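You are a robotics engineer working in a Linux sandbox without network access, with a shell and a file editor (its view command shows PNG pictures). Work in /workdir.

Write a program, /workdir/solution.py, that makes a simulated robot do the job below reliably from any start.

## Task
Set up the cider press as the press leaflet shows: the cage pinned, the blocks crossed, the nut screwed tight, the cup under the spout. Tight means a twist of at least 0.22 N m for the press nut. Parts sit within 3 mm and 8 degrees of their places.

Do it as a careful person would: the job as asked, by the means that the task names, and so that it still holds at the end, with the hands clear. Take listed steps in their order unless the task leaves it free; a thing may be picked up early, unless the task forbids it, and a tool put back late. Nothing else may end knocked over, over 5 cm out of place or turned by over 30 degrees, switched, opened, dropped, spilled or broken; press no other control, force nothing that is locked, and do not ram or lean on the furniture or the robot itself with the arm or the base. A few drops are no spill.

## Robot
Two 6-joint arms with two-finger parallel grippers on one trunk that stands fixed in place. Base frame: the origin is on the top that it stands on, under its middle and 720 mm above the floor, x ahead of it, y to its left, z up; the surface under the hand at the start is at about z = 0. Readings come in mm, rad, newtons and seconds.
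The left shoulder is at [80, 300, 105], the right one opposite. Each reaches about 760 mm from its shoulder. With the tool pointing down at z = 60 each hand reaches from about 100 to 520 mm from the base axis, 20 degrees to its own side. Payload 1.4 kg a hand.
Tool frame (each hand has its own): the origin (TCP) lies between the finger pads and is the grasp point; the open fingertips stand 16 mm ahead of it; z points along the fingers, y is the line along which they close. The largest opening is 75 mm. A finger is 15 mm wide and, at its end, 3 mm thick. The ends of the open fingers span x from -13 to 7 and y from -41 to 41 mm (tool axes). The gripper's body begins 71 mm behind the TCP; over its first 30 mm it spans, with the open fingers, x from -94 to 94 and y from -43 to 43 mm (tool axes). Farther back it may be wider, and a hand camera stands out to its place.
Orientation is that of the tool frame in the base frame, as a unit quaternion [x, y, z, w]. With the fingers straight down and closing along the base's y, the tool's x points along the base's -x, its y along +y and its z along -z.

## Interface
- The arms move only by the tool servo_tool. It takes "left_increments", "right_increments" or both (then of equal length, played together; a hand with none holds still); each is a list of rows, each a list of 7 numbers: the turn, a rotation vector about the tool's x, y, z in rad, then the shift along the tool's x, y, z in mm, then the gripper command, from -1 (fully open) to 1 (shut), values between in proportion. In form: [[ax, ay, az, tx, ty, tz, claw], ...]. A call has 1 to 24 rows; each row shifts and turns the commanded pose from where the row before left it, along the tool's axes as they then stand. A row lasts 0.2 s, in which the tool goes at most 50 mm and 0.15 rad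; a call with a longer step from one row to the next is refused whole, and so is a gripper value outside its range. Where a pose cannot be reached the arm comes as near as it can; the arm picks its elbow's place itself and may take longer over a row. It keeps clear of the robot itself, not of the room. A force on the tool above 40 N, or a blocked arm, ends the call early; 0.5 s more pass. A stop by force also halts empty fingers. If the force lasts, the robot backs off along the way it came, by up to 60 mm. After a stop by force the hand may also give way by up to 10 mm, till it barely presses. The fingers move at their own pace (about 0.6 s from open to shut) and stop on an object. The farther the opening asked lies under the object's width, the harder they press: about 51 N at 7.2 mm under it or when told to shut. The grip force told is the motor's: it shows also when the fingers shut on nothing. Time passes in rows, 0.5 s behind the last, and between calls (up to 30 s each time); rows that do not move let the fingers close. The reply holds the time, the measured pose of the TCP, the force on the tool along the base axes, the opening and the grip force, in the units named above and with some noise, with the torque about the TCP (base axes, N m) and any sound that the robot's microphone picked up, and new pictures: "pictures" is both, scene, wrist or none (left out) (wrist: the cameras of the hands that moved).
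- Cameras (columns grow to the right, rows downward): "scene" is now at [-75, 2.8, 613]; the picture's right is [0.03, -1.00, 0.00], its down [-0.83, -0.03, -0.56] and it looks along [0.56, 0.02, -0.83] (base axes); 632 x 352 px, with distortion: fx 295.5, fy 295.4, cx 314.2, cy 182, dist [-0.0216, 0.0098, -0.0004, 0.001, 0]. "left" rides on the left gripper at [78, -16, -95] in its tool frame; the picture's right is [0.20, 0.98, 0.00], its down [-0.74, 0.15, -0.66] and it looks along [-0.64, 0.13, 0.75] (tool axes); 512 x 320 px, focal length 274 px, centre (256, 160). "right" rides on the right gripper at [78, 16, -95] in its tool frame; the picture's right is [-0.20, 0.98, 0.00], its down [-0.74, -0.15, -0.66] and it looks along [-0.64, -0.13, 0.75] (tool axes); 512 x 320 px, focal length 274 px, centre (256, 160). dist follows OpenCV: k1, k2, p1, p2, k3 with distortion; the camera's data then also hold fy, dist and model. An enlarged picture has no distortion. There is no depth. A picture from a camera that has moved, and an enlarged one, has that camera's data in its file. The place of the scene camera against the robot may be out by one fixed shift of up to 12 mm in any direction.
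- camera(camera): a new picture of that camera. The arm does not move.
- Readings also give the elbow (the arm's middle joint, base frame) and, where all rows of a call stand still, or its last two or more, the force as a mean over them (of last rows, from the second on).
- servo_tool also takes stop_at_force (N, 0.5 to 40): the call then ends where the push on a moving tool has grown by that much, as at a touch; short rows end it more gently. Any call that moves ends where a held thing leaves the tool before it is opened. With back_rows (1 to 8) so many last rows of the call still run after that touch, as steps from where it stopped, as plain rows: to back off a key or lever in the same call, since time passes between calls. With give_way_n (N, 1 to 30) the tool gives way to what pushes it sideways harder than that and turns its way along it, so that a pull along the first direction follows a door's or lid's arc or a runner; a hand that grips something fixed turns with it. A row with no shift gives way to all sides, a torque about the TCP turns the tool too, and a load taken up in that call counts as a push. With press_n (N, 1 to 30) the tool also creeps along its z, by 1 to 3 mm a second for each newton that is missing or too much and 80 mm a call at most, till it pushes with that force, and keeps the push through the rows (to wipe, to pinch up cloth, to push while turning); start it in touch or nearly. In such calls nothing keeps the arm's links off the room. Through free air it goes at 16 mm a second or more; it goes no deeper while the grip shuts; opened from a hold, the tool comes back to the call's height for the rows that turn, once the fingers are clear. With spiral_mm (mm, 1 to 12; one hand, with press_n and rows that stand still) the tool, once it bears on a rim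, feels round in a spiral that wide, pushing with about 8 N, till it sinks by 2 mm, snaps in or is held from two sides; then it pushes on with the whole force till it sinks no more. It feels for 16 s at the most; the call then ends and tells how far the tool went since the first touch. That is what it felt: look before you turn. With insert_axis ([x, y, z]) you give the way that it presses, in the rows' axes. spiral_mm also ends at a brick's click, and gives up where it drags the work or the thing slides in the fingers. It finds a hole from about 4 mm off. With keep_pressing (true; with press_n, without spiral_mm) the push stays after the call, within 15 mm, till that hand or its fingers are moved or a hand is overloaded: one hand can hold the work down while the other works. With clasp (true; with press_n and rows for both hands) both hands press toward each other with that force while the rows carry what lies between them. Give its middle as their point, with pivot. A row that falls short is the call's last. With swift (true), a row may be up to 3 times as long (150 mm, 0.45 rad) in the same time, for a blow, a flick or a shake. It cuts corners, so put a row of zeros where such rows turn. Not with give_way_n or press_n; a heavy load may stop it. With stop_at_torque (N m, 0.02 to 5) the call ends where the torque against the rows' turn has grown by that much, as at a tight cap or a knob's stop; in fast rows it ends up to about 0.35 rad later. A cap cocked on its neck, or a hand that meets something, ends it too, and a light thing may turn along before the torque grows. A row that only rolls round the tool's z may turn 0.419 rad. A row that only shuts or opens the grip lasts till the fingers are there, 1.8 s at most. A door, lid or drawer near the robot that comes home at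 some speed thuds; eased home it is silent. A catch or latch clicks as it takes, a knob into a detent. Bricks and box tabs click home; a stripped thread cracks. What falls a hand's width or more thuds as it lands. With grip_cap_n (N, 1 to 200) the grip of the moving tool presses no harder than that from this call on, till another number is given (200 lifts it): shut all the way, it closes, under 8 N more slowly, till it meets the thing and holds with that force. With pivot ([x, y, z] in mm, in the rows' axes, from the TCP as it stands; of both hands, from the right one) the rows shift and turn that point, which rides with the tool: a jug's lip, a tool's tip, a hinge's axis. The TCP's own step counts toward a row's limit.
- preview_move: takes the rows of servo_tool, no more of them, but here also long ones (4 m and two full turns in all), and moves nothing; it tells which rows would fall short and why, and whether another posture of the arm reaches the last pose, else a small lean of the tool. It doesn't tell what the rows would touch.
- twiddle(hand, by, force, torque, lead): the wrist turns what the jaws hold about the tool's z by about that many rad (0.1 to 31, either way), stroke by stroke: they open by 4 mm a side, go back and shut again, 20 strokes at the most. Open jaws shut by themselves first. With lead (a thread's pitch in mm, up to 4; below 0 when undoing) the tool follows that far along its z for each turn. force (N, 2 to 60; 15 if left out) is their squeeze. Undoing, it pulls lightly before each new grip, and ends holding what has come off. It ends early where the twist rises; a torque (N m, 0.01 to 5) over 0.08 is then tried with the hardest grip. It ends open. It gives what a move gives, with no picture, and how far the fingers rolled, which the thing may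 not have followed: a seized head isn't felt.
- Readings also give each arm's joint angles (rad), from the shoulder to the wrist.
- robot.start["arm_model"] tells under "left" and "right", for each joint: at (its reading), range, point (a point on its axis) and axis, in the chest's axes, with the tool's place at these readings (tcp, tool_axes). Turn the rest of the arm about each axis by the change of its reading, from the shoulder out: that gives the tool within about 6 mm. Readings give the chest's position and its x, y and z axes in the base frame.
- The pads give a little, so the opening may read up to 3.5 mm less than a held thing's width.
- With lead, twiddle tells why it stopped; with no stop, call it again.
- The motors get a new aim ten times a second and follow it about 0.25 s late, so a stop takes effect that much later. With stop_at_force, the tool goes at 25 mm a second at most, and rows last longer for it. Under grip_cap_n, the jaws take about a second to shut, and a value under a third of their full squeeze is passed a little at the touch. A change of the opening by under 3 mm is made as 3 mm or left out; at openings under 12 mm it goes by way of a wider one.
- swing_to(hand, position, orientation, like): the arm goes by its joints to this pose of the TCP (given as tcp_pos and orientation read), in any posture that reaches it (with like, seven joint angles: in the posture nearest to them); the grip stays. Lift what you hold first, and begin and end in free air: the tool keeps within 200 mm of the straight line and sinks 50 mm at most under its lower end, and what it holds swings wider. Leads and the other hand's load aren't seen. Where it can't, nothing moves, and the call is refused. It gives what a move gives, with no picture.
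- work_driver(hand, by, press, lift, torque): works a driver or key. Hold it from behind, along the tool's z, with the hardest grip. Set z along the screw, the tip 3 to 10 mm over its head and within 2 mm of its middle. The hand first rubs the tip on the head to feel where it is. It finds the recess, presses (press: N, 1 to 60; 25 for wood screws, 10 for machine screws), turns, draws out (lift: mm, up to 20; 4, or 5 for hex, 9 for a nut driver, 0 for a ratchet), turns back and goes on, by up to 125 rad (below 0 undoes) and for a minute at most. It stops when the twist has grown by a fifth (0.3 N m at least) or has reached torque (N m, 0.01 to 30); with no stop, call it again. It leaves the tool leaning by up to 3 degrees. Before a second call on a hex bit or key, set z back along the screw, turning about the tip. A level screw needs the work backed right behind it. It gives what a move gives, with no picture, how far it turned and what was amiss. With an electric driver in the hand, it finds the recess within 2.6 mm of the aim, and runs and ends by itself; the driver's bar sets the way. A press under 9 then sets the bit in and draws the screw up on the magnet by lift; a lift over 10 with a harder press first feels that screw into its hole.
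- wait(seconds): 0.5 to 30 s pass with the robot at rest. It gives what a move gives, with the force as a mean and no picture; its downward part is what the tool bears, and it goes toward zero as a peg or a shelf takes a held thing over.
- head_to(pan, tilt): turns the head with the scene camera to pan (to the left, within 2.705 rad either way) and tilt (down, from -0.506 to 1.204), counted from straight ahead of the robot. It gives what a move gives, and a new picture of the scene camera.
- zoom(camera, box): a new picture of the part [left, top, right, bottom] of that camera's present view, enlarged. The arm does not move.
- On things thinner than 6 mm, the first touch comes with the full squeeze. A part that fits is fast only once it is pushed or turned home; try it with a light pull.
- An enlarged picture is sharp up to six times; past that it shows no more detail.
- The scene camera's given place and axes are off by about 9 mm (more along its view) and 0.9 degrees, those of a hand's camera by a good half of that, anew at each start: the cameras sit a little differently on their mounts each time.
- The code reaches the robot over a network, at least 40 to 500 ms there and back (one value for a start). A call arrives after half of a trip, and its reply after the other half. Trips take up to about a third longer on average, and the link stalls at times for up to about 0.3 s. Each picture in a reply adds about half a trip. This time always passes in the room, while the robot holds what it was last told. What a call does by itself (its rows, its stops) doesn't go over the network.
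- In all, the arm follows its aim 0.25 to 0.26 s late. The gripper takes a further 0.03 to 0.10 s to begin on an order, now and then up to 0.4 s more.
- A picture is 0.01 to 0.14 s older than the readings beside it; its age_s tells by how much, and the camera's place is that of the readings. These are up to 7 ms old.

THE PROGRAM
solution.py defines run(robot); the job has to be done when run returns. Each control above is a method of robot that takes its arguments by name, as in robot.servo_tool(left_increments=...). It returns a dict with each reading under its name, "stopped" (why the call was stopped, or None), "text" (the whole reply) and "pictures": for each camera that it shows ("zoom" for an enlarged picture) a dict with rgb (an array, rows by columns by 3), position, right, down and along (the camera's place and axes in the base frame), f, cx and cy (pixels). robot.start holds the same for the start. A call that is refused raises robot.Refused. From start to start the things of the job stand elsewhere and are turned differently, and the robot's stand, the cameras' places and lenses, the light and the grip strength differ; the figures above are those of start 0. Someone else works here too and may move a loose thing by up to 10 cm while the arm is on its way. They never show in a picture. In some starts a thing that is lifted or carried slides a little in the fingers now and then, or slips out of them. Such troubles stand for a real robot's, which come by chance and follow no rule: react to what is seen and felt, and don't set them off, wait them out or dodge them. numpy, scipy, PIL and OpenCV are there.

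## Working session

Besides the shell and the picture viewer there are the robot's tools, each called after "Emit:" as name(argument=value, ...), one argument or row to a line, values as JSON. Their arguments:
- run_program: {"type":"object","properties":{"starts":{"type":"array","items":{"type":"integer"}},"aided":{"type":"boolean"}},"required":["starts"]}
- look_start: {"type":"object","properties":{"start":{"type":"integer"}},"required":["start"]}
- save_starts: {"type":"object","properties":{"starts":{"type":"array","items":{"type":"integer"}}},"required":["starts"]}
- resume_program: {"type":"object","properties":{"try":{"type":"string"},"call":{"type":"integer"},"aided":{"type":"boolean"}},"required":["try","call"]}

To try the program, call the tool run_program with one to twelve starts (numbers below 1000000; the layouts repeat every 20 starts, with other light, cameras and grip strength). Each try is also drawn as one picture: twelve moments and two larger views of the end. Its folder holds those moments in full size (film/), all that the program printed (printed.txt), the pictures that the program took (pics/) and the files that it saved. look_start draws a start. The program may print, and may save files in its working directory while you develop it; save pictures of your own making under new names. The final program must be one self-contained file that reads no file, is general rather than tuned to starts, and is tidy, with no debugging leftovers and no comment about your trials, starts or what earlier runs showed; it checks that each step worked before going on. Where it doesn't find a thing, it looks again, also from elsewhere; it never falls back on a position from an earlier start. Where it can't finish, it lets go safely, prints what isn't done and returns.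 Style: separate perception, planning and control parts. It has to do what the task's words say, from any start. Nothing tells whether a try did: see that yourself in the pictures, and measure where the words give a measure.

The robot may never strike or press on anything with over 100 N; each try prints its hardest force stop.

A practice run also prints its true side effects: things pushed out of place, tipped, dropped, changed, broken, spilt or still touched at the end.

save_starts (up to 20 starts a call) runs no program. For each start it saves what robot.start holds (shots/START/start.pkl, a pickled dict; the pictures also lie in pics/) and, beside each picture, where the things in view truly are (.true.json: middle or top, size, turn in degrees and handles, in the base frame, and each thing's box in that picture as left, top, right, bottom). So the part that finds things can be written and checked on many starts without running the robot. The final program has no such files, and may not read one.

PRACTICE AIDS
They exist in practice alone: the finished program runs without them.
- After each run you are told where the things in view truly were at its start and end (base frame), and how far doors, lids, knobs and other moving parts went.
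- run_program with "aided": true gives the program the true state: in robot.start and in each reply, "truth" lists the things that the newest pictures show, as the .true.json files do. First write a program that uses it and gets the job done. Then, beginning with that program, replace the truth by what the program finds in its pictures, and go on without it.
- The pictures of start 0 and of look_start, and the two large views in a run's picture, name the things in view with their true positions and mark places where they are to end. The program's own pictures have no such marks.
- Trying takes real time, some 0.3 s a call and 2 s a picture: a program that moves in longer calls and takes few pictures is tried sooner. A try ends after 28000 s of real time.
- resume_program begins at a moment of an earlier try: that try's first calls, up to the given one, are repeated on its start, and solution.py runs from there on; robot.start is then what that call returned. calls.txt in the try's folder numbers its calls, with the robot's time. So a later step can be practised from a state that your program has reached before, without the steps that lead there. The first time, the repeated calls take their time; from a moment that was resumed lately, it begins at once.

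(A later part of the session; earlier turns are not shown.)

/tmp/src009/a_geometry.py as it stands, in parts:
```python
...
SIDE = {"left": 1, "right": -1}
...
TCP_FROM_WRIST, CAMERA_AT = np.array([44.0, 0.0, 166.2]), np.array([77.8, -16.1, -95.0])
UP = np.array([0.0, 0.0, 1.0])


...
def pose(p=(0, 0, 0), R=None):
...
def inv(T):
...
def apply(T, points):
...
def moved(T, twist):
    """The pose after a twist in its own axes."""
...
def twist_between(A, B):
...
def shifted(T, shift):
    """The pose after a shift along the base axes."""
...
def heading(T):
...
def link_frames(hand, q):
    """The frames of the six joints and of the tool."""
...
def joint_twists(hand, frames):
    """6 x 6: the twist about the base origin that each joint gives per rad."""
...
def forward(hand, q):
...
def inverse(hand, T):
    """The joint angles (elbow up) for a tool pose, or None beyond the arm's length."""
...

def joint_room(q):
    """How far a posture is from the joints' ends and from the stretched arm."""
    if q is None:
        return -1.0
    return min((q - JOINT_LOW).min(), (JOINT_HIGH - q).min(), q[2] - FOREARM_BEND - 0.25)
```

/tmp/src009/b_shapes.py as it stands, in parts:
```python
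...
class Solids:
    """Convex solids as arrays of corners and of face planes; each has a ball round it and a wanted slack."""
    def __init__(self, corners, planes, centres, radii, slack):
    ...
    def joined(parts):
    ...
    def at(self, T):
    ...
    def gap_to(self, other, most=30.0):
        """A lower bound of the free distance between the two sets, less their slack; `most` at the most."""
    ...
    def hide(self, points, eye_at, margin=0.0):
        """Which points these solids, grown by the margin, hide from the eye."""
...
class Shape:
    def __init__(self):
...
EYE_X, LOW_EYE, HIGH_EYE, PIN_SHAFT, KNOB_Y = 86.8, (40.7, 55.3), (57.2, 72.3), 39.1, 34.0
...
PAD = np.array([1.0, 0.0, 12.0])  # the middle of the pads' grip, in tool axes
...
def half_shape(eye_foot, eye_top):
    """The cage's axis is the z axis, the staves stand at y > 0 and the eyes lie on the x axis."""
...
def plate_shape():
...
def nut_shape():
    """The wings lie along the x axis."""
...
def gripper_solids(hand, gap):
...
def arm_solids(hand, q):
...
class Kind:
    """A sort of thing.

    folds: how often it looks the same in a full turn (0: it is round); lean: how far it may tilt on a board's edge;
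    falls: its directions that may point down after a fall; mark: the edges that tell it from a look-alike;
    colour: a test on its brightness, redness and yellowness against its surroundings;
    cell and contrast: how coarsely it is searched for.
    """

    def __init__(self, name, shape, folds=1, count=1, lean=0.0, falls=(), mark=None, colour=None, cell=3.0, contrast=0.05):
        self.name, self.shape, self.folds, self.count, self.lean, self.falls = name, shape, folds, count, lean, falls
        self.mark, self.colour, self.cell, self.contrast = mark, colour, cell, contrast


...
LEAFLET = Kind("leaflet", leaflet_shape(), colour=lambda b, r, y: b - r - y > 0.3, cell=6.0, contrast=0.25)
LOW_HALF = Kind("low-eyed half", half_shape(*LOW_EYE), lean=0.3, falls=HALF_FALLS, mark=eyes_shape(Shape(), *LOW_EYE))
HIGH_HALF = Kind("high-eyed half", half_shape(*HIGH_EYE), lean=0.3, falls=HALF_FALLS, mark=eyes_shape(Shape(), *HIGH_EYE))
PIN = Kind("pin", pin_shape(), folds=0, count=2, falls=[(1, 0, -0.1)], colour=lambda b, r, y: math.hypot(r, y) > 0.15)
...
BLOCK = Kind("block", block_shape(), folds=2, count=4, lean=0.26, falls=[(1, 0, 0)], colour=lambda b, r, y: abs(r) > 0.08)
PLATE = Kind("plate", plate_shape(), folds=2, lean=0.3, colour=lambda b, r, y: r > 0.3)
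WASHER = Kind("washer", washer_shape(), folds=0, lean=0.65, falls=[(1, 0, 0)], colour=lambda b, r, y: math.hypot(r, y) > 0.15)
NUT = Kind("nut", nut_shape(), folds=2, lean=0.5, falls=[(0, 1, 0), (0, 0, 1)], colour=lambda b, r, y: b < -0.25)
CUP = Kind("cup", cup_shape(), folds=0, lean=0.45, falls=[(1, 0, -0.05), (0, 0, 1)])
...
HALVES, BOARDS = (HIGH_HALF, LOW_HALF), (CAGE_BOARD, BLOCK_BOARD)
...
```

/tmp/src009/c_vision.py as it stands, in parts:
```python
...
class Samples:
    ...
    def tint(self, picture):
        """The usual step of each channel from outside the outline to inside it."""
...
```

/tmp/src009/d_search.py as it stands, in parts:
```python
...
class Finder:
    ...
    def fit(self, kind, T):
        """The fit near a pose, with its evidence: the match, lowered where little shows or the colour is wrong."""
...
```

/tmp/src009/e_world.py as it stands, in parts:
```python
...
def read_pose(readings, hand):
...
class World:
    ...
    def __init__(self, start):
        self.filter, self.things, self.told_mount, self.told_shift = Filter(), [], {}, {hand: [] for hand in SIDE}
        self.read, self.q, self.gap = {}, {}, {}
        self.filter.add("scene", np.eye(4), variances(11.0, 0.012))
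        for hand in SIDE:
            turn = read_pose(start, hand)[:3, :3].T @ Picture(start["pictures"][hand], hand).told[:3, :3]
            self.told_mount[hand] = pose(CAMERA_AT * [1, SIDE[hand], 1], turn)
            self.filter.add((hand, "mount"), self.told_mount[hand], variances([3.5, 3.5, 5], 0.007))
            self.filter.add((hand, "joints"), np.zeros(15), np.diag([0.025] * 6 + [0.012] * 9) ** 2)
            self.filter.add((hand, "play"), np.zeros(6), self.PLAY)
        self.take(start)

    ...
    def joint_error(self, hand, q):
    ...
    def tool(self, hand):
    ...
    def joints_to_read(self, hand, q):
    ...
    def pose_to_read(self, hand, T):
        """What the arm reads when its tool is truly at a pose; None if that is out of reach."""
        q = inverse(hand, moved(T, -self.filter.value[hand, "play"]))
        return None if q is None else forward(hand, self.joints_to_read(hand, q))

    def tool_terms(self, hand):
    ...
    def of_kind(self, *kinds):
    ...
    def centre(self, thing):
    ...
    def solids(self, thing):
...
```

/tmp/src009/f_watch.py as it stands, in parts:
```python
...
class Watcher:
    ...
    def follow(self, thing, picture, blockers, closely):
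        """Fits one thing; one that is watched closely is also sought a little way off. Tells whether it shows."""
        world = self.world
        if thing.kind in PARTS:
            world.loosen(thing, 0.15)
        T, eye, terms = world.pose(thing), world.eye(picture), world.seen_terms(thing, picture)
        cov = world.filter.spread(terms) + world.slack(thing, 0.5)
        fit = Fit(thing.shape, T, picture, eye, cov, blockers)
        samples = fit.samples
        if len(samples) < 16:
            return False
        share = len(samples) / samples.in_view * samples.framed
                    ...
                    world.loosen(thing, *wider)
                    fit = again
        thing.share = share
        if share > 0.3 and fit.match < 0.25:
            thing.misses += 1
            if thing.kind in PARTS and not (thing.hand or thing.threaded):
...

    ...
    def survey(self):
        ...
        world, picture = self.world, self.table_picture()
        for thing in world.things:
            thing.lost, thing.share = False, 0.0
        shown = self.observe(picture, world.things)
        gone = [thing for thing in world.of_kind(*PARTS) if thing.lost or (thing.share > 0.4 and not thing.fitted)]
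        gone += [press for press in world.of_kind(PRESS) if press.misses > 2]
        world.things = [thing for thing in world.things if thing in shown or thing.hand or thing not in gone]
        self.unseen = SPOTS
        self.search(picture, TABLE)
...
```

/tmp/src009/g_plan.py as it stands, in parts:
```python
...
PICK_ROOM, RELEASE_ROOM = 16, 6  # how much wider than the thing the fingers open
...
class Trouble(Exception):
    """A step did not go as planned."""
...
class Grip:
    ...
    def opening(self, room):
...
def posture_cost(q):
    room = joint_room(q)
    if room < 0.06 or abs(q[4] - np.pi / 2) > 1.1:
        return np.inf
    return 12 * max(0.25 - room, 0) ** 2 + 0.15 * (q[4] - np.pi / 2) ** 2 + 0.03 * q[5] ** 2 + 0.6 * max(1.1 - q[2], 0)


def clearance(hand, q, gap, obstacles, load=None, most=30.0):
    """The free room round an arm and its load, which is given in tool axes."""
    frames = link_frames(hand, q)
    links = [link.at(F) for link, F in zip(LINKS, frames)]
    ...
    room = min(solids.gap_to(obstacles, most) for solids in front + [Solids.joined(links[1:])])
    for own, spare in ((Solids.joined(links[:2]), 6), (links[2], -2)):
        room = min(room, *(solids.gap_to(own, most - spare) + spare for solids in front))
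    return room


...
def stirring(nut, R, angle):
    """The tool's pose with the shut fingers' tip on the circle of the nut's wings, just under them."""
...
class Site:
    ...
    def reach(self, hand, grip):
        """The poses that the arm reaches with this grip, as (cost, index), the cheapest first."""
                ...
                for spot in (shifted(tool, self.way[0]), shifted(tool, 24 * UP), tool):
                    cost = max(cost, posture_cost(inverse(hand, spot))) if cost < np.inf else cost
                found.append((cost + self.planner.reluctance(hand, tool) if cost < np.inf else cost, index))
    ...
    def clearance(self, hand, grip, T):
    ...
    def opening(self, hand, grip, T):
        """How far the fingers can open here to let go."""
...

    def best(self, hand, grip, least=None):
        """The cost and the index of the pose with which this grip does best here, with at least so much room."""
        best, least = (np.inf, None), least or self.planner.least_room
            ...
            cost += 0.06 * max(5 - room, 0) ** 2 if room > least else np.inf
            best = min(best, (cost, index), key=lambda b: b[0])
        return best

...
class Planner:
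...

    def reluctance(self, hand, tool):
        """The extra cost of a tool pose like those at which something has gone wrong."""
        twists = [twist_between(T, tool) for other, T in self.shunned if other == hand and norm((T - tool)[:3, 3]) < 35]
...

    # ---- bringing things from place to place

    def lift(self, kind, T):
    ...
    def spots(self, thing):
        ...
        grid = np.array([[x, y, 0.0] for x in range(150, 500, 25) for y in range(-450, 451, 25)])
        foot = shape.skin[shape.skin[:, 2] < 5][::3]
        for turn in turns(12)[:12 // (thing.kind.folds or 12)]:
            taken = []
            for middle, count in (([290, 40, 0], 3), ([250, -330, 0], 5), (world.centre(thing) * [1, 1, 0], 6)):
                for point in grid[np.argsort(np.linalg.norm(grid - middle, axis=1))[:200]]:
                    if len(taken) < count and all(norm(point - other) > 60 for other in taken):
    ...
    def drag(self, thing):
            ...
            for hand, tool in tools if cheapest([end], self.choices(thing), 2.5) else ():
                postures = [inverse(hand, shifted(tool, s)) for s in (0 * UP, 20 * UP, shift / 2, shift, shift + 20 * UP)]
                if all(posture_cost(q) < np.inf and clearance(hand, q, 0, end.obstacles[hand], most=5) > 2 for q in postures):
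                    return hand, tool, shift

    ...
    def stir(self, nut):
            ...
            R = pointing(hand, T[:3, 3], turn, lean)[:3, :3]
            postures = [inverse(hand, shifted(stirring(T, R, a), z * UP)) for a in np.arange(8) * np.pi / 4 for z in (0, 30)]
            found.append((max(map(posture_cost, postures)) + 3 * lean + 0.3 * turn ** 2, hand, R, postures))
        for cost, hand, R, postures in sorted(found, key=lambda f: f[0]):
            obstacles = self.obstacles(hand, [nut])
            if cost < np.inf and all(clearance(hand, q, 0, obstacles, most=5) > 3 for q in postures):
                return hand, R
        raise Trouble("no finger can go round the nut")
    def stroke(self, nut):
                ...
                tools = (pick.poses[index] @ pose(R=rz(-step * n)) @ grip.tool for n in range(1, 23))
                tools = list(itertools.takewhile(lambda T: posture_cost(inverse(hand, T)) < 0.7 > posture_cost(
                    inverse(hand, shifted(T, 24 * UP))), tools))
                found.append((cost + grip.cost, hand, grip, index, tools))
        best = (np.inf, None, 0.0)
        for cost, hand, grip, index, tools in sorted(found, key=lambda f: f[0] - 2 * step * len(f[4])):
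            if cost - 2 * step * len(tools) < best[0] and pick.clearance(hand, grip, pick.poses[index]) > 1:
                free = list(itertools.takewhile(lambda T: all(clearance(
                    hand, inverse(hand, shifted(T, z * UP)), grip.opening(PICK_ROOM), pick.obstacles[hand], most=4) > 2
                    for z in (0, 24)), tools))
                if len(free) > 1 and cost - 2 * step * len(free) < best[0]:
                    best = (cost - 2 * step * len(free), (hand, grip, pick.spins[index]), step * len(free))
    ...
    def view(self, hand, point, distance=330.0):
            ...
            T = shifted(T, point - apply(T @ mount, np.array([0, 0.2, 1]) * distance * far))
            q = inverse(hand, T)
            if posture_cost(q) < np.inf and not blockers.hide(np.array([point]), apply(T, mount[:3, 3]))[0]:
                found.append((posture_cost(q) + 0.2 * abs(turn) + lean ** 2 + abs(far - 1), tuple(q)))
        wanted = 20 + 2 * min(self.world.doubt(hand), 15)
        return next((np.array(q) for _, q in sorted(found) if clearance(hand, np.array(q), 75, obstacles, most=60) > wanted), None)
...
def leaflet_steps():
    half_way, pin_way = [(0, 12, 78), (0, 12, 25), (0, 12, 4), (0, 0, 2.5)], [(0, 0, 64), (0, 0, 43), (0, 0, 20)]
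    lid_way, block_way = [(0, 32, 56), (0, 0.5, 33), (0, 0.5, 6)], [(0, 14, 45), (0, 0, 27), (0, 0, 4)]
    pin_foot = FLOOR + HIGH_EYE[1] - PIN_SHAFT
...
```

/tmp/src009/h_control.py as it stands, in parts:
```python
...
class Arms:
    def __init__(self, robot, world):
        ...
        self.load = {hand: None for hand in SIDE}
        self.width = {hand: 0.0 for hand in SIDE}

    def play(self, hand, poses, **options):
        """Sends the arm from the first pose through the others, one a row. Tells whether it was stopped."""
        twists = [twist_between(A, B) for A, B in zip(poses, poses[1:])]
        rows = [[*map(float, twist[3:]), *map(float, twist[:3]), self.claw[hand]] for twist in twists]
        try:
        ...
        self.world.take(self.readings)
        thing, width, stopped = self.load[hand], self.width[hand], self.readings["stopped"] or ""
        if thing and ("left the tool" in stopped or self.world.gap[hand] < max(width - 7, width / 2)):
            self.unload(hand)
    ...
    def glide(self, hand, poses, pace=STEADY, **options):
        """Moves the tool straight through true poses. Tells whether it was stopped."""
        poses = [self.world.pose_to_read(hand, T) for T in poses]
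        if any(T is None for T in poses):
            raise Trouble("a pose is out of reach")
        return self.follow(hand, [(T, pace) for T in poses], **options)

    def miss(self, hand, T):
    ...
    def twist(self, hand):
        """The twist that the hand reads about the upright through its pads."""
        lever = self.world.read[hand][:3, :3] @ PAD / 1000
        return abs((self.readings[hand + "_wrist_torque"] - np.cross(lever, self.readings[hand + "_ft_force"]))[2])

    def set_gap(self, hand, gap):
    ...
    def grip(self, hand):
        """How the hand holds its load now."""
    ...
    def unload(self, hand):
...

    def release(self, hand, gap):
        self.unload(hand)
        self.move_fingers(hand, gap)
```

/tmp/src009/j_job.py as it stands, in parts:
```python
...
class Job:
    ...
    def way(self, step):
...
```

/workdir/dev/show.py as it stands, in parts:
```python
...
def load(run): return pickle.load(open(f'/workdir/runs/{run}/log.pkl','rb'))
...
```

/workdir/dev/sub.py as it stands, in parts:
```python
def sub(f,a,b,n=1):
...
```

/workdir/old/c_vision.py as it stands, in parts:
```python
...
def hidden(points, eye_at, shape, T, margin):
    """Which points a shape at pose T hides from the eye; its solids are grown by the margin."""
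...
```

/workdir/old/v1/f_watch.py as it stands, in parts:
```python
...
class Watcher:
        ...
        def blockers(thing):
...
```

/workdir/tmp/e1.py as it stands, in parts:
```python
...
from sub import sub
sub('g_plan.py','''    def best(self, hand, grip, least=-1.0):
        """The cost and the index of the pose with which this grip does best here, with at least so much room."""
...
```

```bash
cd /workdir; cat dev/det0.py dev/surv.py dev/plan2.py; cat tmp/layouts.txt | head -30 | cut -c1-250
```

```text
import sys; sys.path.insert(0,'/workdir/dev')
from common import *
load_src('d', globals())
np.set_printoptions(precision=1, suppress=True, linewidth=170)
from ov import read_pose
def robot_solids(r):
    out=[]
    for h in SIDE:
        T=read_pose(r,h); out+=[gripper_solids(h,round(r[h+'_finger_gap'])).at(T),arm_solids(h,inverse(h,T))]
    return Solids.joined(out)
def draw(P,eye,things,blk=()):
    im=P.rgb[:,:,::-1].copy()
    for sh,T in things:
        s=Samples(sh,T,P,eye,[(o.solids.at(W),-0.3) for o,W in things if W is not T],most=700)
        for p in s.pixels: cv2.circle(im,tuple(np.round(p*4).astype(int)),4,(0,255,0),-1,cv2.LINE_AA,2)
    return im
if __name__=='__main__':
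  for sid in map(int,sys.argv[1:]):
    t=tour(f'007_start{sid}'); t0=time.time(); P=merged_picture([t['s']]+[t['m%d'%i] for i in range(6)])
    F=Finder(P,P.told,[(60,-580),(660,580)],[(robot_solids(t['s']['r']),3)]); things=[]; print('--',sid)
    for kind in KINDS:
        line=''
        for n in range(kind.count):
            t1=time.time(); f=F.best(kind,orientations(kind,False)); line+=' | %.2f/%.1f'%(f.evidence,f.seen)+('(%d)'%np.degrees(heading(f.pose)) if kind not in PARTS else '')
            if kind.lean and f.evidence<0.6:
                g=F.best(kind,orientations(kind,True)); line+=' T%.2f'%g.evidence
                if g.evidence>f.evidence: f=g
            if kind in HALVES: line+=' marks %.2f %.2f'%tuple(F.mark(k,f.pose) for k in HALVES)
            if kind.colour and not kind.colour(*f.samples.tint(P)): line+=' %s'%np.round(f.samples.tint(P)*100).astype(int)
            things.append((kind.shape,f.pose)); F.explain(kind.shape.solids.at(f.pose))
        g=F.best(kind,orientations(kind,False))
        print('%-8s %2d'%(kind.name[:8],sid),line,'>%.2f'%g.evidence)
    cv2.imwrite('/workdir/tmp/a%d.png'%sid,draw(P,P.told,things)[int(P.height*0.12):int(P.height*0.72),int(P.width*0.12):int(P.width*0.88)])
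import sys; sys.path.insert(0,'/workdir/dev')
from common import *
load_src('f', globals())
from dims import truth_things, KINDS as TK
np.set_printoptions(precision=1, suppress=True, linewidth=170)
NAME={'low-eyed cage half':LOW_HALF,'high-eyed cage half':HIGH_HALF,'locking pin':PIN,'half-moon lid':LID,'pressing block':BLOCK,'thrust plate':PLATE,'thrust washer':WASHER,'tasting cup':CUP,'press nut':NUT}
CENTRE={k:np.array(TK[n][1],float) for n,k in NAME.items()}
class R: pass
def errors(W,truth):
    out=[]
    for t in truth:
        if t['name'] in NAME and W.of_kind(NAME[t['name']]):
            k=NAME[t['name']]; th=min(W.of_kind(k),key=lambda x:norm(apply(W.pose(x),CENTRE[k])-t['centre']))
            out.append((k.name,apply(W.pose(th),CENTRE[k])-t['centre'],np.degrees(tilt(W.pose(th)))-t['tilt']))
    return out
if __name__=='__main__':
  for sid in map(int,sys.argv[1:]):
    t=tour(f'007_start{sid}'); r=R(); r.start=pickle.load(open(f'/workdir/shots/{sid}/start.pkl','rb'))
    W=World(r.start); V=Watcher(r,W); W.take(t['s']['r'])
    V.table_picture=lambda: merged_picture([t['s']]+[t['m%d'%i] for i in range(6)])
    t0=time.time(); V.survey(); print('--',sid,'%.1fs'%(time.time()-t0),'missing',[k.name for k in V.missing()],'unseen',len(V.unseen))
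    def rep():
        E=errors(W,truth_things(sid)); D=np.array([e[1] for e in E]); A=np.array([[*W.centre(min(W.things,key=lambda x:0))[:0],1] for e in E]); m=np.median(D,0)
        print('   bias',m,'press',W.pose(W.of_kind(PRESS)[0])[:3,3],'bb',[(W.pose(b)[:2,3]-m[:2],round(np.degrees(heading(W.pose(b))))) for b in W.of_kind(BLOCK_BOARD)],[t['centre'][:2] for t in truth_things(sid) if t['name']=='block board'],' '.join('%s%s/%.0f'%(n[:4],d-m,a) for n,d,a in E if abs((d-m)[2])>3 or abs(a)>4))
    from det0 import draw; P=V.table_picture(); cv2.imwrite('/workdir/tmp/a%d.png'%sid,draw(P,W.eye(P),[(x.shape,W.pose(x)) for x in W.things])[int(P.height*0.12):int(P.height*0.72),int(P.width*0.12):int(P.width*0.88)])
    rep(); pickle.dump([(th.kind.name,W.pose(th)) for th in W.things],open(f'/workdir/tmp/lay{sid}.pkl','wb'))
    for i in range(0):
        for h in SIDE:
            e=t[h[0]+str(i)]; W.take(e['r']); P=Picture(e,h); W.arm_at(h,P.told@inv(W.told_mount[h]),W.q[h]); t0=time.time()
            V.calibrate(P); sh=V.observe(P); print('   ',h[0],i,'%.2fs'%(time.time()-t0),[x.kind.name[:4] for x in sh],'lost',[x.kind.name for x in W.things if x.lost],'doubt %.1f'%W.doubt(h)) if i in(0,3) or any(x.lost for x in W.things) else 0

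"""plan2.py starts..: plans every step (teleporting the parts) and tells what limits those without a plan"""
from fake import *
from collections import Counter
def why(site,hand,grip,T,W):
    tool,near=T@grip.tool,near_pose(T,grip); wide=grip.opening(site.room); out=[]
    O=[(t.kind.name[:5],W.solids(t)) for t in W.things if t is not site.thing]+[('room',ROOM)]
    for nm,spot,gap,w in [('grip',tool,wide,0)]+[('way',shifted(tool,s),round(grip.width),0) for s in site.way]+[('near',near,wide,2)]:
        q=inverse(hand,spot)
        if q is None: out.append((-9,nm+':reach')); continue
        F=link_frames(hand,q); L=[l.at(f) for l,f in zip(LINKS,F)]; G=gripper_solids(hand,gap).at(F[-1])
        for n,p in (('fing',fingers_shape(gap).solids.at(F[-1])),('palm',PALMS[hand].at(F[-1])),('arm',Solids.joined(L[1:]))):
            out+=[(p.gap_to(o)+2.5*('cage' in m or 'block' in m and o.radii.max()>100)-w,f'{nm}:{n}-{m}') for m,o in O]
        out+=[(G.gap_to(L[2])-2-w,nm+':self'),(G.gap_to(Solids.joined(L[:2]))+6-w,nm+':self01')]
    out+=[(gripper_solids(hand,wide).at(s).gap_to(site.thing.shape.solids.at(T),8)+1.5,'own') for s in (tool,near)]
    return min(out)
def limits(site,W,P):
    res=[]
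    for hand,grip in P.choices(site.thing):
        for c,i in site.reach(hand,grip)[:24]: res.append((site.clearance(hand,grip,site.poses[i]),hand,grip,i))
    res.sort(key=lambda r:-r[0]); rs=[(why(site,h,g,site.poses[i],W),h) for r,h,g,i in res[:25]]; rs.sort(key=lambda r:-r[0][0])
    return 'reach %d, ok %s, best %s'%(len(res),dict(Counter(r[1][0] for r in res if r[0]>-1)),['%s %.0f %s'%(h[0],*w) for w,h in rs[:3]])
def check(J,verbose=True):
    W,P=J.world,J.planner; line=[]; bad=[]
    def take(p): line.append('EARLY %s(%s%.1f)'%(p.thing.kind.name[:4],p.hand[0],p.cost)); W.filter.value[p.thing]=p.spot
    def drag(t,hand,tool,shift):
        line.append('DRAG %s %s%s'%(t.kind.name[:4],hand[0],shift[:2].round())); T=W.pose(t); W.filter.value[t]=pose(T[:3,3]+shift,rz(heading(T))); seat(W,t)
    J.skills.take,J.skills.put,J.skills.drag=take,lambda *a,**k:0,drag; t0=time.process_time(); J.make_room(); line.append('{%.0fs}'%(time.process_time()-t0))
    for st in J.steps:
        t0=time.process_time()
        for n in range(3):
            plan=J.plan(st)
            if not plan: J.pull_near(st.kind); plan=J.plan(st)
            if not plan or plan.spot is None: break
            line.append('%s via(%s%.1f)'%(st.kind.name[:4],plan.hand[0],plan.cost)); W.filter.value[plan.thing]=plan.spot
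        placed=[J.occupant(s) for s in J.steps]; loose=[t for t in W.of_kind(st.kind) if t not in placed]
        if not loose: line.append('(no %s)'%st.kind.name); loose=[W.add(st.kind,np.eye(4))]; plan=None
        elif not plan or plan.spot is not None:
            bad.append((st.name,loose[0]))
            if verbose:
                th=loose[0]; print('   NO PLAN',st.name,W.centre(th).round(),'tilt %.0f'%np.degrees(tilt(W.pose(th))))
                print('      pick',limits(P.pick_site(th),W,P)); print('      place',limits(J.site(st,th),W,P))
        elif plan.cost>2.5: line.append('%s %s%.1f'%(st.kind.name[:4],plan.hand[0],plan.cost))
        if time.process_time()-t0>12: line.append('[%.0fs]'%(time.process_time()-t0))
        W.filter.value[plan.thing if plan else loose[0]]=J.goal(st)
    return line,bad
if __name__=='__main__':
    for sid in map(int,sys.argv[1:]):
        R,J=setup(sid); line,bad=check(J); print(sid,' '.join(line),flush=True)
-- 0
   cage board [281.0, 328.0, 22.0] [300.0, 250.0, 44.0] -89.0 0 [0.0, 44.0] 
   half-moon lid [153.0, -481.0, 26.0] [125.0, 61.0, 31.0] 26.0 0 [10.0, 41.0] 
   half-moon lid [327.0, -427.0, 26.0] [125.0, 61.0, 31.0] -88.0 0 [10.0, 41.0] 
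   high-eyed cage half [301.0, 314.0, 53.0] [84.0, 190.0, 85.0] -89.0 0 [10.0, 95.0] 
   locking pin [188.0, 216.0, 45.0] [17.0, 17.0, 70.0] -89.0 0 [10.0, 80.0] 
   locking pin [243.0, 217.0, 45.0] [17.0, 17.0, 70.0] -89.0 0 [10.0, 80.0] 
   low-eyed cage half [358.0, 504.0, 49.0] [84.0, 190.0, 85.0] -34.0 7 [-5.0, 104.0] 
   press leaflet [545.0, -390.0, 133.0] [420.0, 193.0, 265.0] -90.0 0 [0.0, 265.0] 
   press nut [482.0, -119.0, 13.0] [80.0, 32.0, 26.0] -110.0 0 [0.0, 26.0] 
   pressing block [223.0, -289.0, 21.0] [88.0, 22.0, 22.0] -88.0 0 [10.0, 32.0] 
   pressing block [275.0, -288.0, 21.0] [88.0, 22.0, 22.0] -88.0 0 [10.0, 32.0] 
   pressing block [327.0, -286.0, 21.0] [88.0, 22.0, 22.0] -88.0 0 [10.0, 32.0] 
   pressing block [409.0, -103.0, 11.0] [88.0, 22.0, 22.0] 102.0 0 [0.0, 22.0] 
   tasting cup [504.0, 74.0, 19.0] [56.0, 53.0, 38.0] -32.0 0 [0.0, 38.0] 
   thrust plate [396.0, -284.0, 23.0] [48.0, 90.0, 12.0] 2.0 0 [17.0, 29.0] 
   thrust washer [133.0, 113.0, 5.0] [36.0, 36.0, 10.0] 117.0 0 [0.0, 10.0] 
-- 1
   cage board [335.0, 272.0, 22.0] [300.0, 250.0, 44.0] -88.0 0 [0.0, 44.0] 
   cider press [280.0, -155.0, 104.0] [202.0, 226.0, 209.0] -90.0 0 [0.0, 209.0] 
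   half-moon lid [286.0, -493.0, 26.0] [125.0, 61.0, 31.0] -87.0 0 [10.0, 41.0] 
   half-moon lid [381.0, -488.0, 26.0] [125.0, 61.0, 31.0] -87.0 0 [10.0, 41.0] 
   high-eyed cage half [355.0, 259.0, 53.0] [84.0, 190.0, 85.0] -88.0 0 [10.0, 95.0] 
   locking pin [244.0, 159.0, 45.0] [17.0, 17.0, 70.0] -88.0 0 [10.0, 80.0] 
   locking pin [299.0, 161.0, 45.0] [17.0, 17.0, 70.0] -88.0 0 [10.0, 80.0] 
   low-eyed cage half [314.0, 427.0, 52.0] [84.0, 190.0, 85.0] -64.0 14 [-8.0, 113.0] 
   press nut [549.0, -174.0, 13.0] [80.0, 32.0, 26.0] 91.0 0 [0.0, 26.0] 
   pressing block [176.0, -449.0, 17.0] [88.0, 22.0, 22.0] -141.0 9 [0.0, 34.0] 
   pressing block [274.0, -352.0, 21.0] [88.0, 22.0, 22.0] -87.0 0 [10.0, 32.0] 
   pressing block [326.0, -349.0, 21.0] [88.0, 22.0, 22.0] -87.0 0 [10.0, 32.0] 
```

```bash
cd /workdir; export OMP_NUM_THREADS=1 OPENBLAS_NUM_THREADS=1; cat > /tmp/ed1.py <<'EOF'
import sys; sys.path.insert(0,'/workdir/dev')
from sub import sub
# ---- shapes: weights
sub('b_shapes.py','''    folds: how often it looks the same in a full turn (0: it is round); lean: how far it may tilt on a board's edge;
''','''    weight: in N, where it bends the arm; folds: how often it looks the same in a full turn (0: it is round);
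    lean: how far it may tilt on a board's edge;
''')
sub('b_shapes.py','''    def __init__(self, name, shape, folds=1, count=1, lean=0.0, falls=(), mark=None, colour=None, cell=3.0, contrast=0.05):
        self.name, self.shape, self.folds, self.count, self.lean, self.falls = name, shape, folds, count, lean, falls
        self.mark, self.colour, self.cell, self.contrast = mark, colour, cell, contrast
''','''    def __init__(self, name, shape, weight=0.0, folds=1, count=1, lean=0.0, falls=(), mark=None, colour=None,
                 cell=3.0, contrast=0.05):
        self.name, self.shape, self.weight, self.folds, self.count = name, shape, weight, folds, count
        self.lean, self.falls, self.mark, self.colour, self.cell, self.contrast = lean, falls, mark, colour, cell, contrast
''')
sub('b_shapes.py','half_shape(*LOW_EYE), lean','half_shape(*LOW_EYE), 1.8, lean')
sub('b_shapes.py','half_shape(*HIGH_EYE), lean','half_shape(*HIGH_EYE), 1.8, lean')
sub('b_shapes.py','plate_shape(), folds','plate_shape(), 3.8, folds')
sub('b_shapes.py','nut_shape(), folds','nut_shape(), 1.7, folds')
# ---- geometry: brace
sub('a_geometry.py','''UP = np.array([0.0, 0.0, 1.0])
''','''STIFFNESS = np.array([80, 80, 80, 15, 15, 15]) * 1000.0  # N mm a rad
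UP = np.array([0.0, 0.0, 1.0])
''')
sub('a_geometry.py','''def joint_room(q):
''','''def braced(hand, T, weight, at):
    """The command that keeps the soft arm at a pose under a weight, which hangs at a point in tool axes."""
    q = inverse(hand, T) if weight else None
    if q is None:
        return T
    torques = weight * np.hstack([UP, np.cross(apply(T, at), UP)]) @ joint_twists(hand, link_frames(hand, q))
    return forward(hand, q + torques / STIFFNESS)


def joint_room(q):
''')
# ---- world
sub('e_world.py','''        """What the arm reads when its tool is truly at a pose; None if that is out of reach."""
        q = inverse(hand, moved(T, -self.filter.value[hand, "play"]))
        return None if q is None else forward(hand, self.joints_to_read(hand, q))
''','''        """What the arm reads when its tool is truly at a pose."""
        q = inverse(hand, moved(T, -self.filter.value[hand, "play"]))
        return self.read[hand] @ inv(self.tool(hand)) @ T if q is None else forward(hand, self.joints_to_read(hand, q))
''')
sub('e_world.py','''        self.read, self.q, self.gap = {}, {}, {}
''','''        self.read, self.q, self.gap, self.head = {}, {}, {}, np.array(start["pictures"]["scene"]["position"])
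''')
# ---- watcher
sub('f_watch.py','''        thing.share = share
        if share > 0.3 and fit.match < 0.25:
''','''        if thing.kind.colour and not (thing.hand or thing.fitted or thing.kind.colour(*fit.samples.tint(picture))):
            fit.match *= 0.65
        thing.share = share
        if share > 0.3 and fit.match < 0.25:
''')
sub('f_watch.py','''        for thing in world.things:
            thing.lost, thing.share = False, 0.0
''','''        world.things = [thing for thing in world.things if thing.fitted or not thing.lost]
        for thing in world.things:
            thing.lost, thing.share = False, 0.0
''')
sub('f_watch.py','''        world.things = [thing for thing in world.things if thing in shown or thing.hand or thing not in gone]
''','''        gone = [thing for thing in gone if not (thing in shown or thing.hand)]
        self.fallen |= {thing.kind for thing in gone if thing.fitted}
        world.things = [thing for thing in world.things if thing not in gone]
''')
# ---- plan
sub('g_plan.py','''    if room < 0.06 or abs(q[4] - np.pi / 2) > 1.1:
        return np.inf
    return 12 * max(0.25 - room, 0) ** 2 + 0.15 * (q[4] - np.pi / 2) ** 2 + 0.03 * q[5] ** 2 + 0.6 * max(1.1 - q[2], 0)
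''','''    if room < 0.01 or abs(q[4] - np.pi / 2) > 1.1:
        return np.inf
    return (12 * max(0.25 - room, 0) ** 2 + 350 * max(0.11 - room, 0) ** 2
            + 0.15 * (q[4] - np.pi / 2) ** 2 + 0.03 * q[5] ** 2 + 0.6 * max(1.1 - q[2], 0))
''')
sub('g_plan.py','''    """The free room round an arm and its load, which is given in tool axes."""
''','''    """The free room round an arm and its load, which is given in tool axes. The arm knows the place of its own links
    well, so room toward them counts fivefold."""
''')
sub('g_plan.py','''    for own, spare in ((Solids.joined(links[:2]), 6), (links[2], -2)):
        room = min(room, *(solids.gap_to(own, most - spare) + spare for solids in front))
    return room
''','''    own = min(solids.gap_to(link, 20) + spare for solids in front for link, spare in zip(links, (1, 8, -2)))
    return min(room, max(own, 5 * own - 24))
''')
sub('g_plan.py','''cost = max(cost, posture_cost(inverse(hand, spot))) if cost''','''cost = max(cost, self.planner.effort(hand, spot)) if cost''')
sub('g_plan.py','''    def best(self, hand, grip, least=None):
''','''    def hidden(self, hand, grip, T):
        """The share of the thing that the arm hides from the head on the way here."""
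        T = shifted(T, self.way[min(1, len(self.way) - 1)])
        arm = [arm_solids(hand, inverse(hand, T @ grip.tool)), gripper_solids(hand, round(grip.width)).at(T @ grip.tool)]
        return Solids.joined(arm).hide(apply(T, self.thing.shape.skin[::4]), self.planner.world.head).mean()

    def best(self, hand, grip, least=None):
''')
sub('g_plan.py','''            best = min(best, (cost, index), key=lambda b: b[0])
''','''            if cost < best[0] and self.landmarks:
                cost += 2.5 * max(self.hidden(hand, grip, self.poses[index]) - 0.5, 0)
            best = min(best, (cost, index), key=lambda b: b[0])
''')
sub('g_plan.py','''    def reluctance(self, hand, tool):
''','''    def effort(self, hand, tool):
        """The cost of the posture for a tool pose. The joints' ends go by what the arm reads."""
        q = inverse(hand, tool)
        return np.inf if q is None else posture_cost(q - self.world.joint_error(hand, q))

    def reluctance(self, hand, tool):
''')
sub('g_plan.py','''            for middle, count in (([290, 40, 0], 3), ([250, -330, 0], 5), (world.centre(thing) * [1, 1, 0], 6)):
''','''            for middle, count in regions if len(world.of_kind(*BOARDS)) == 2 else regions[:1]:
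''')
sub('g_plan.py','''        foot = shape.skin[shape.skin[:, 2] < 5][::3]
''','''        foot = shape.skin[shape.skin[:, 2] < 5][::3]
        regions = ([290, 40, 0], 3), ([250, -330, 0], 5), (world.centre(thing) * [1, 1, 0], 6)
''')
sub('g_plan.py','''                postures = [inverse(hand, shifted(tool, s)) for s in (0 * UP, 20 * UP, shift / 2, shift, shift + 20 * UP)]
                if all(posture_cost(q) < np.inf and clearance(hand, q, 0, end.obstacles[hand], most=5) > 2 for q in postures):
''','''                if self.passable(hand, [shifted(tool, s) for s in (0 * UP, 20 * UP, shift / 2, shift, shift + 20 * UP)], 0,
                                 end.obstacles[hand]):
''')
sub('g_plan.py','''    # ---- bringing things from place to place
''','''    def passable(self, hand, tools, gap, obstacles):
        return all(self.effort(hand, T) < 1.5 and clearance(hand, inverse(hand, T), gap, obstacles, most=4) > 2 for T in tools)

    # ---- bringing things from place to place
''')
sub('g_plan.py','''            postures = [inverse(hand, shifted(stirring(T, R, a), z * UP)) for a in np.arange(8) * np.pi / 4 for z in (0, 30)]
            found.append((max(map(posture_cost, postures)) + 3 * lean + 0.3 * turn ** 2, hand, R, postures))
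        for cost, hand, R, postures in sorted(found, key=lambda f: f[0]):
            obstacles = self.obstacles(hand, [nut])
            if cost < np.inf and all(clearance(hand, q, 0, obstacles, most=5) > 3 for q in postures):
''','''            tools = [shifted(stirring(T, R, a), z * UP) for a in np.arange(8) * np.pi / 4 for z in (0, 30)]
            found.append((max(self.effort(hand, tool) for tool in tools) + 3 * lean + 0.3 * turn ** 2, hand, R, tools))
        for _, hand, R, tools in sorted(found, key=lambda f: f[0]):
            if self.passable(hand, tools, 0, self.obstacles(hand, [nut])):
''')
sub('g_plan.py','''                tools = list(itertools.takewhile(lambda T: posture_cost(inverse(hand, T)) < 0.7 > posture_cost(
                    inverse(hand, shifted(T, 24 * UP))), tools))
                found.append((cost + grip.cost, hand, grip, index, tools))
''','''                easy = itertools.takewhile(lambda T: max(self.effort(hand, shifted(T, z * UP)) for z in (0, 24)) < 0.8, tools)
                found.append((cost + grip.cost + 2 * max(self.hiding(hand, grip, pick, index) - 0.5, 0), hand, grip, index, list(easy)))
'''.replace(" + 2 * max(self.hiding(hand, grip, pick, index) - 0.5, 0)",""))
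sub('g_plan.py','''                free = list(itertools.takewhile(lambda T: all(clearance(
                    hand, inverse(hand, shifted(T, z * UP)), grip.opening(PICK_ROOM), pick.obstacles[hand], most=4) > 2
                    for z in (0, 24)), tools))
''','''                free = list(itertools.takewhile(lambda T: self.passable(
                    hand, [T, shifted(T, 24 * UP)], grip.opening(PICK_ROOM), pick.obstacles[hand]), tools))
''')
sub('g_plan.py','''            q = inverse(hand, T)
            if posture_cost(q) < np.inf and not blockers.hide(np.array([point]), apply(T, mount[:3, 3]))[0]:
                found.append((posture_cost(q) + 0.2 * abs(turn) + lean ** 2 + abs(far - 1), tuple(q)))
''','''            if self.effort(hand, T) < 2 and not blockers.hide(np.array([point]), apply(T, mount[:3, 3]))[0]:
                found.append((self.effort(hand, T) + 0.2 * abs(turn) + lean ** 2 + abs(far - 1), tuple(inverse(hand, T))))
''')
sub('g_plan.py','[(0, 32, 56), (0, 0.5, 33), (0, 0.5, 6)]','[(0, 17, 61), (0, 0.5, 34), (0, 0.5, 6)]')
# ---- control
sub('h_control.py','''        self.width = {hand: 0.0 for hand in SIDE}
''','''        self.width = {hand: 0.0 for hand in SIDE}
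        self.borne = {hand: (0.0, PAD) for hand in SIDE}  # the weight that the command allows for, and where it hangs
''')
sub('h_control.py','''        twists = [twist_between(A, B) for A, B in zip(poses, poses[1:])]
''','''        thing, first = self.load[hand], braced(hand, poses[0], *self.borne[hand])
        self.borne[hand] = (thing.kind.weight, apply(self.world.filter.value[thing], thing.shape.centre)) if thing else (0.0, PAD)
        poses = [first] + [braced(hand, T, *self.borne[hand]) for T in poses[1:]]
        twists = [twist_between(A, B) for A, B in zip(poses, poses[1:])]
''')
sub('h_control.py','''        thing, width, stopped = self.load[hand], self.width[hand], self.readings["stopped"] or ""
''','''        width, stopped = self.width[hand], self.readings["stopped"] or ""
''')
sub('h_control.py','''        poses = [self.world.pose_to_read(hand, T) for T in poses]
        if any(T is None for T in poses):
            raise Trouble("a pose is out of reach")
        return self.follow(hand, [(T, pace) for T in poses], **options)
''','''        return self.follow(hand, [(self.world.pose_to_read(hand, T), pace) for T in poses], **options)
''')
sub('h_control.py','''        """The twist that the hand reads about the upright through its pads."""
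        lever = self.world.read[hand][:3, :3] @ PAD / 1000
        return abs((self.readings[hand + "_wrist_torque"] - np.cross(lever, self.readings[hand + "_ft_force"]))[2])
''','''        """The twist that the hand reads against turning clockwise, about the upright through its pads."""
        lever = self.world.read[hand][:3, :3] @ PAD / 1000
        return (self.readings[hand + "_wrist_torque"] - np.cross(lever, self.readings[hand + "_ft_force"]))[2]
''')
sub('h_control.py','''    def release(self, hand, gap):
        self.unload(hand)
''','''    def release(self, hand, gap):
        """Lets the ground take over the load's weight, and opens the fingers."""
        self.unload(hand)
        if self.borne[hand][0]:
            self.play(hand, [self.world.read[hand]] * 3)
''')
EOF
python3 /tmp/ed1.py; grep -n "TIGHT\|SEATED" src/*.py dev/*.py | cut -c1-150; TQ=1 python3 dev/show.py 009_start4 128 215 | grep -v "zoom\|camera" | sed 's/stop_at_f=18.0/S/' | awk '{print $1,$2,$4,$5,$(NF-5),$(NF-4),$(NF-3),$(NF-2),$(NF-1),$NF}' | head -90
```

```text
src/i_skills.py:8:SEATED_TWIST, TIGHT_TWIST = 0.25, 0.48  # N m; the readings hold up to about 0.15 of the joints' own friction
src/i_skills.py:246:        if turn(angle, TURNING, stop_at_torque=SEATED_TWIST) or arms.twist(hand) > SEATED_TWIST:
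src/i_skills.py:248:                if arms.twist(hand) > TIGHT_TWIST or turned() > angle + 0.05:
src/i_skills.py:251:        tight = arms.twist(hand) > TIGHT_TWIST
dev/exp9.py:3:    global TIGHT_TWIST, SEATED_TWIST
128 t217 n4 d0.2 -0) g31.5 M(0.20 0.02 0.54) a-2.014
129 t218 n4 d0.2 0) g31.5 M(-0.01 0.10 0.52) a-2.034
130 t220 n4 d0.2 1) g31.4 M(-0.01 -0.11 0.46) a-2.064
131 t221 n4 d0.2 0) g31.4 M(0.06 -0.05 0.44) a-2.106
132 t222 n4 d0.2 0) g31.2 M(-0.07 -0.15 0.29) a-2.137
133 t224 n4 d0.2 0) g31.2 M(-0.35 -0.12 -0.06) a-2.142
134 t225 n4 d0.2 0) g31.2 M(-0.30 -0.53 -0.31) a-2.128
135 t226 n4 d0.2 -1) g31.2 M(0.01 -0.48 -0.31) a-2.102
136 t228 n4 d0.2 1) g31.2 M(-0.27 -0.03 -0.29) a-2.083
137 t229 n4 d0.2 0) g31.2 M(-0.19 0.09 -0.30) a-2.058
138 t231 n4 d0.2 -0) g31.2 M(0.00 -0.34 -0.32) a-2.024
139 t232 n4 d0.2 -0) g31.2 M(-0.05 -0.29 -0.25) a-1.992
140 t234 n4 d0.2 0) g31.2 M(-0.02 -0.24 -0.29) a-1.962
141 t235 n4 d0.2 -0) g31.2 M(-0.01 -0.29 -0.22) a-1.931
142 t236 n4 d0.2 0) g31.2 M(-0.20 0.09 -0.23) a-1.901
143 t238 n4 d0.2 -0) g31.2 M(0.11 -0.35 -0.20) a-1.870
144 t239 n4 d0.2 0) g31.2 M(-0.12 -0.09 -0.16) a-1.839
145 t240 n4 d0.2 0) g31.2 M(0.12 -0.13 -0.17) a-1.806
146 t242 n4 d0.2 0) g31.2 M(0.16 -0.09 -0.15) a-1.777
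147 t243 n4 d0.2 2) g31.2 M(0.02 0.02 0.12) a-1.783
148 t245 n4 d0.2 3) g31.2 M(0.14 -0.08 0.22) a-1.809
149 t246 n4 d0.2 2) g31.2 M(-0.04 0.04 0.18) a-1.835
150 t248 n4 d0.2 1) g31.0 M(-0.07 -0.01 0.13) a-1.861
151 t249 n4 d0.2 1) g31.0 M(-0.11 0.01 0.16) a-1.893
152 t250 n4 d0.2 5) g31.0 M(0.14 0.01 0.26) a-1.924
153 t252 n4 d0.2 1) g31.0 M(0.07 -0.29 0.20) a-1.947
154 t253 n4 d0.2 0) g31.0 M(0.01 -0.11 0.23) a-1.972
155 t254 n4 d0.2 0) g31.0 M(-0.02 -0.41 0.13) a-2.005
156 t256 n4 d0.2 -0) g30.7 M(-0.12 -0.43 0.05) a-2.048
157 t257 n4 d0.2 1) g30.7 M(-0.04 -0.33 0.27) a-2.058
158 t259 n4 d0.2 2) g30.7 M(0.06 -0.20 0.15) a-2.083
159 t260 n4 d0.2 -0) g30.7 M(-0.05 0.06 0.33) a-2.120
160 t261 n4 d0.2 2) g30.7 M(0.22 -0.01 0.29) a-2.151
163 t263 n1 d0.0 1) g46.7 M(-0.02 0.05 0.08) a-2.172
164 t264 n5 d27.8 -4) g46.7 M(0.02 -0.11 -0.02) a-2.182
165 t267 n12 d233.4 4) g46.7 M(0.06 0.14 0.02) a-2.747awk: cmd. line:1: (FILENAME=- FNR=37) fatal: attempt to access field -5
```

```bash
cd /workdir; export OMP_NUM_THREADS=1 OPENBLAS_NUM_THREADS=1; cat > dev/tq.py <<'EOF'
"""tq.py RUN a b: twist reading, hand heading and the nut's truth"""
from show import *
LOG,EV=load(sys.argv[1]); a,b=map(int,sys.argv[2:4])
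for i in range(a,min(b+1,len(LOG))):
    n,kw,r=LOG[i]; t=[t for t in r.get('truth',[]) if t['name']=='press nut']
    for h in SIDE:
        if h+'_increments' in kw:
            T=read_pose(r,h); lever=T[:3,:3]@PAD/1000; tw=(r[h+'_wrist_torque']-np.cross(lever,r[h+'_ft_force']))[2]
            print(i,h[0],'n%d'%len(kw[h+'_increments']),'g%.0f/%.0f'%(r[h+'_finger_gap'],r[h+'_grip_force']),'tw %.2f'%tw,'hd %.0f'%np.degrees(heading(T)),*[(x['turn'] if 'turn' in x else x.get('yaw'),x['centre'][2],x['tilt']) for x in t],(r.get('stopped') or '')[:12],end=' | ' if i%3 else '\n')
EOF
python3 dev/tq.py 009_start4 88 161; python3 - <<'EOF'
import pickle
for s in (0,2,4,8,10,11):
    L,E=pickle.load(open(f'/workdir/runs/009_start{s}/log.pkl','rb')); print(s,[max(r.get(h+'_grip_force',0) for n,k,r in L) for h in('left','right')],[r['clock'] for n,k,r in L if 'clock' in r][-1],len(L),sum(n!='servo_tool' for n,k,r in L),'cpu %.0f'%sum(e['cpu'] for e in E if e['tag'] in('<do','<begin','<recover','<review','<make_room','<leave')))
EOF
```

```text
88 l n6 g47/0 tw 0.11 hd 165 (131.0, 199.0, 0)  | 89 l n19 g47/0 tw 0.00 hd -169 (131.0, 199.0, 0)  | 97 l n19 g47/0 tw -0.01 hd 133 (131.0, 199.0, 0)  | 99 l n5 g47/0 tw -0.07 hd 136 (131.0, 199.0, 0) 
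100 l n8 g47/0 tw -0.06 hd 135 (131.0, 199.0, 0)  | 101 l n3 g47/0 tw 0.01 hd 136 (131.0, 199.0, 0)  | 102 l n1 g47/0 tw -0.01 hd 136 (131.0, 199.0, 0) 
103 l n1 g31/54 tw 0.07 hd 136 (130.0, 199.0, 0)  | 104 l n15 g31/55 tw 0.17 hd 82 (80.0, 199.0, 0)  | 105 l n1 g47/0 tw -0.03 hd 82 (80.0, 199.0, 0) 
106 l n5 g47/0 tw 0.05 hd 82 (80.0, 199.0, 0)  | 107 l n17 g47/0 tw 0.07 hd -164 (80.0, 199.0, 0)  | 108 r n16 g47/0 tw 0.02 hd -97 (80.0, 199.0, 0) 
110 r n2 g47/0 tw 0.01 hd -96 (80.0, 199.0, 0)  | 111 r n8 g47/0 tw -0.02 hd -96 (80.0, 199.0, 0) 
112 r n1 g32/55 tw -0.05 hd -96 (80.0, 199.0, 0)  | 113 r n21 g32/55 tw -0.12 hd -137 (38.0, 199.0, 0) stopped in r | 114 r n4 g32/55 tw 0.34 hd -137 (38.0, 199.0, 0) 
115 r n4 g32/55 tw 0.28 hd -139 (37.0, 199.0, 0)  | 116 r n4 g32/55 tw 0.35 hd -141 (35.0, 199.0, 0)  | 117 r n4 g32/55 tw 0.31 hd -142 (33.0, 199.0, 0) 
118 r n4 g32/55 tw 0.35 hd -143 (32.0, 199.0, 0)  | 119 r n4 g32/55 tw 0.41 hd -145 (30.0, 199.0, 0)  | 120 r n4 g32/55 tw 0.61 hd -146 (30.0, 199.0, 0) 
121 r n1 g48/0 tw 0.11 hd -148 (30.0, 199.0, 0)  | 122 r n5 g48/0 tw 0.12 hd -148 (30.0, 199.0, 0)  | 123 r n10 g48/0 tw -0.02 hd -119 (30.0, 199.0, 0) 
125 r n8 g48/0 tw 0.00 hd -115 (30.0, 199.0, 0)  | 126 r n1 g32/55 tw -0.23 hd -115 (30.0, 199.0, 0) 
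127 r n4 g32/55 tw 0.26 hd -115 (30.0, 199.0, 0)  | 128 r n4 g32/54 tw 0.55 hd -115 (30.0, 199.0, 0)  | 129 r n4 g32/55 tw 0.53 hd -117 (30.0, 199.0, 0) 
130 r n4 g31/54 tw 0.47 hd -118 (30.0, 199.0, 0)  | 131 r n4 g31/55 tw 0.44 hd -121 (30.0, 199.0, 0)  | 132 r n4 g31/54 tw 0.30 hd -122 (30.0, 199.0, 0) 
133 r n4 g31/54 tw -0.07 hd -123 (30.0, 199.0, 0)  | 134 r n4 g31/55 tw -0.33 hd -122 (31.0, 199.0, 0)  | 135 r n4 g31/55 tw -0.33 hd -120 (33.0, 199.0, 0) 
136 r n4 g31/55 tw -0.30 hd -119 (34.0, 199.0, 0)  | 137 r n4 g31/55 tw -0.31 hd -118 (35.0, 199.0, 0)  | 138 r n4 g31/55 tw -0.33 hd -116 (37.0, 199.0, 0) 
139 r n4 g31/55 tw -0.27 hd -114 (39.0, 199.0, 0)  | 140 r n4 g31/55 tw -0.30 hd -112 (41.0, 199.0, 0)  | 141 r n4 g31/55 tw -0.23 hd -111 (42.0, 199.0, 0) 
142 r n4 g31/55 tw -0.25 hd -109 (44.0, 199.0, 0)  | 143 r n4 g31/55 tw -0.22 hd -107 (46.0, 199.0, 0)  | 144 r n4 g31/54 tw -0.17 hd -105 (48.0, 199.0, 0) 
145 r n4 g31/55 tw -0.19 hd -103 (50.0, 199.0, 0)  | 146 r n4 g31/55 tw -0.16 hd -102 (51.0, 199.0, 0)  | 147 r n4 g31/55 tw 0.13 hd -102 (51.0, 199.0, 0) 
148 r n4 g31/55 tw 0.24 hd -104 (50.0, 199.0, 0)  | 149 r n4 g31/55 tw 0.20 hd -105 (48.0, 199.0, 0)  | 150 r n4 g31/55 tw 0.14 hd -107 (47.0, 199.0, 0) 
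151 r n4 g31/55 tw 0.17 hd -108 (45.0, 199.0, 0)  | 152 r n4 g31/55 tw 0.28 hd -110 (44.0, 199.0, 0)  | 153 r n4 g31/55 tw 0.21 hd -112 (43.0, 199.0, 0) 
154 r n4 g31/55 tw 0.24 hd -113 (42.0, 199.0, 0)  | 155 r n4 g31/56 tw 0.13 hd -115 (41.0, 199.0, 0)  | 156 r n4 g31/55 tw 0.03 hd -117 (41.0, 199.0, 0) 
157 r n4 g31/55 tw 0.27 hd -118 (41.0, 199.0, 0)  | 158 r n4 g31/55 tw 0.15 hd -119 (39.0, 199.0, 0)  | 159 r n4 g31/55 tw 0.33 hd -121 (37.0, 199.0, 0) 
160 r n4 g31/55 tw 0.31 hd -123 (35.0, 199.0, 0)  | 0 [51.4, 0.2] 106.8 96 44 cpu 15
2 [53.9, 54.0] 838.1 583 265 cpu 100
4 [55.1, 55.5] 267.3 173 55 cpu 22
8 [56.7, 56.7] 1229.2 920 406 cpu 115
10 [51.7, 51.8] 803.6 699 307 cpu 90
11 [54.8, 54.8] 703.6 645 291 cpu 67
```

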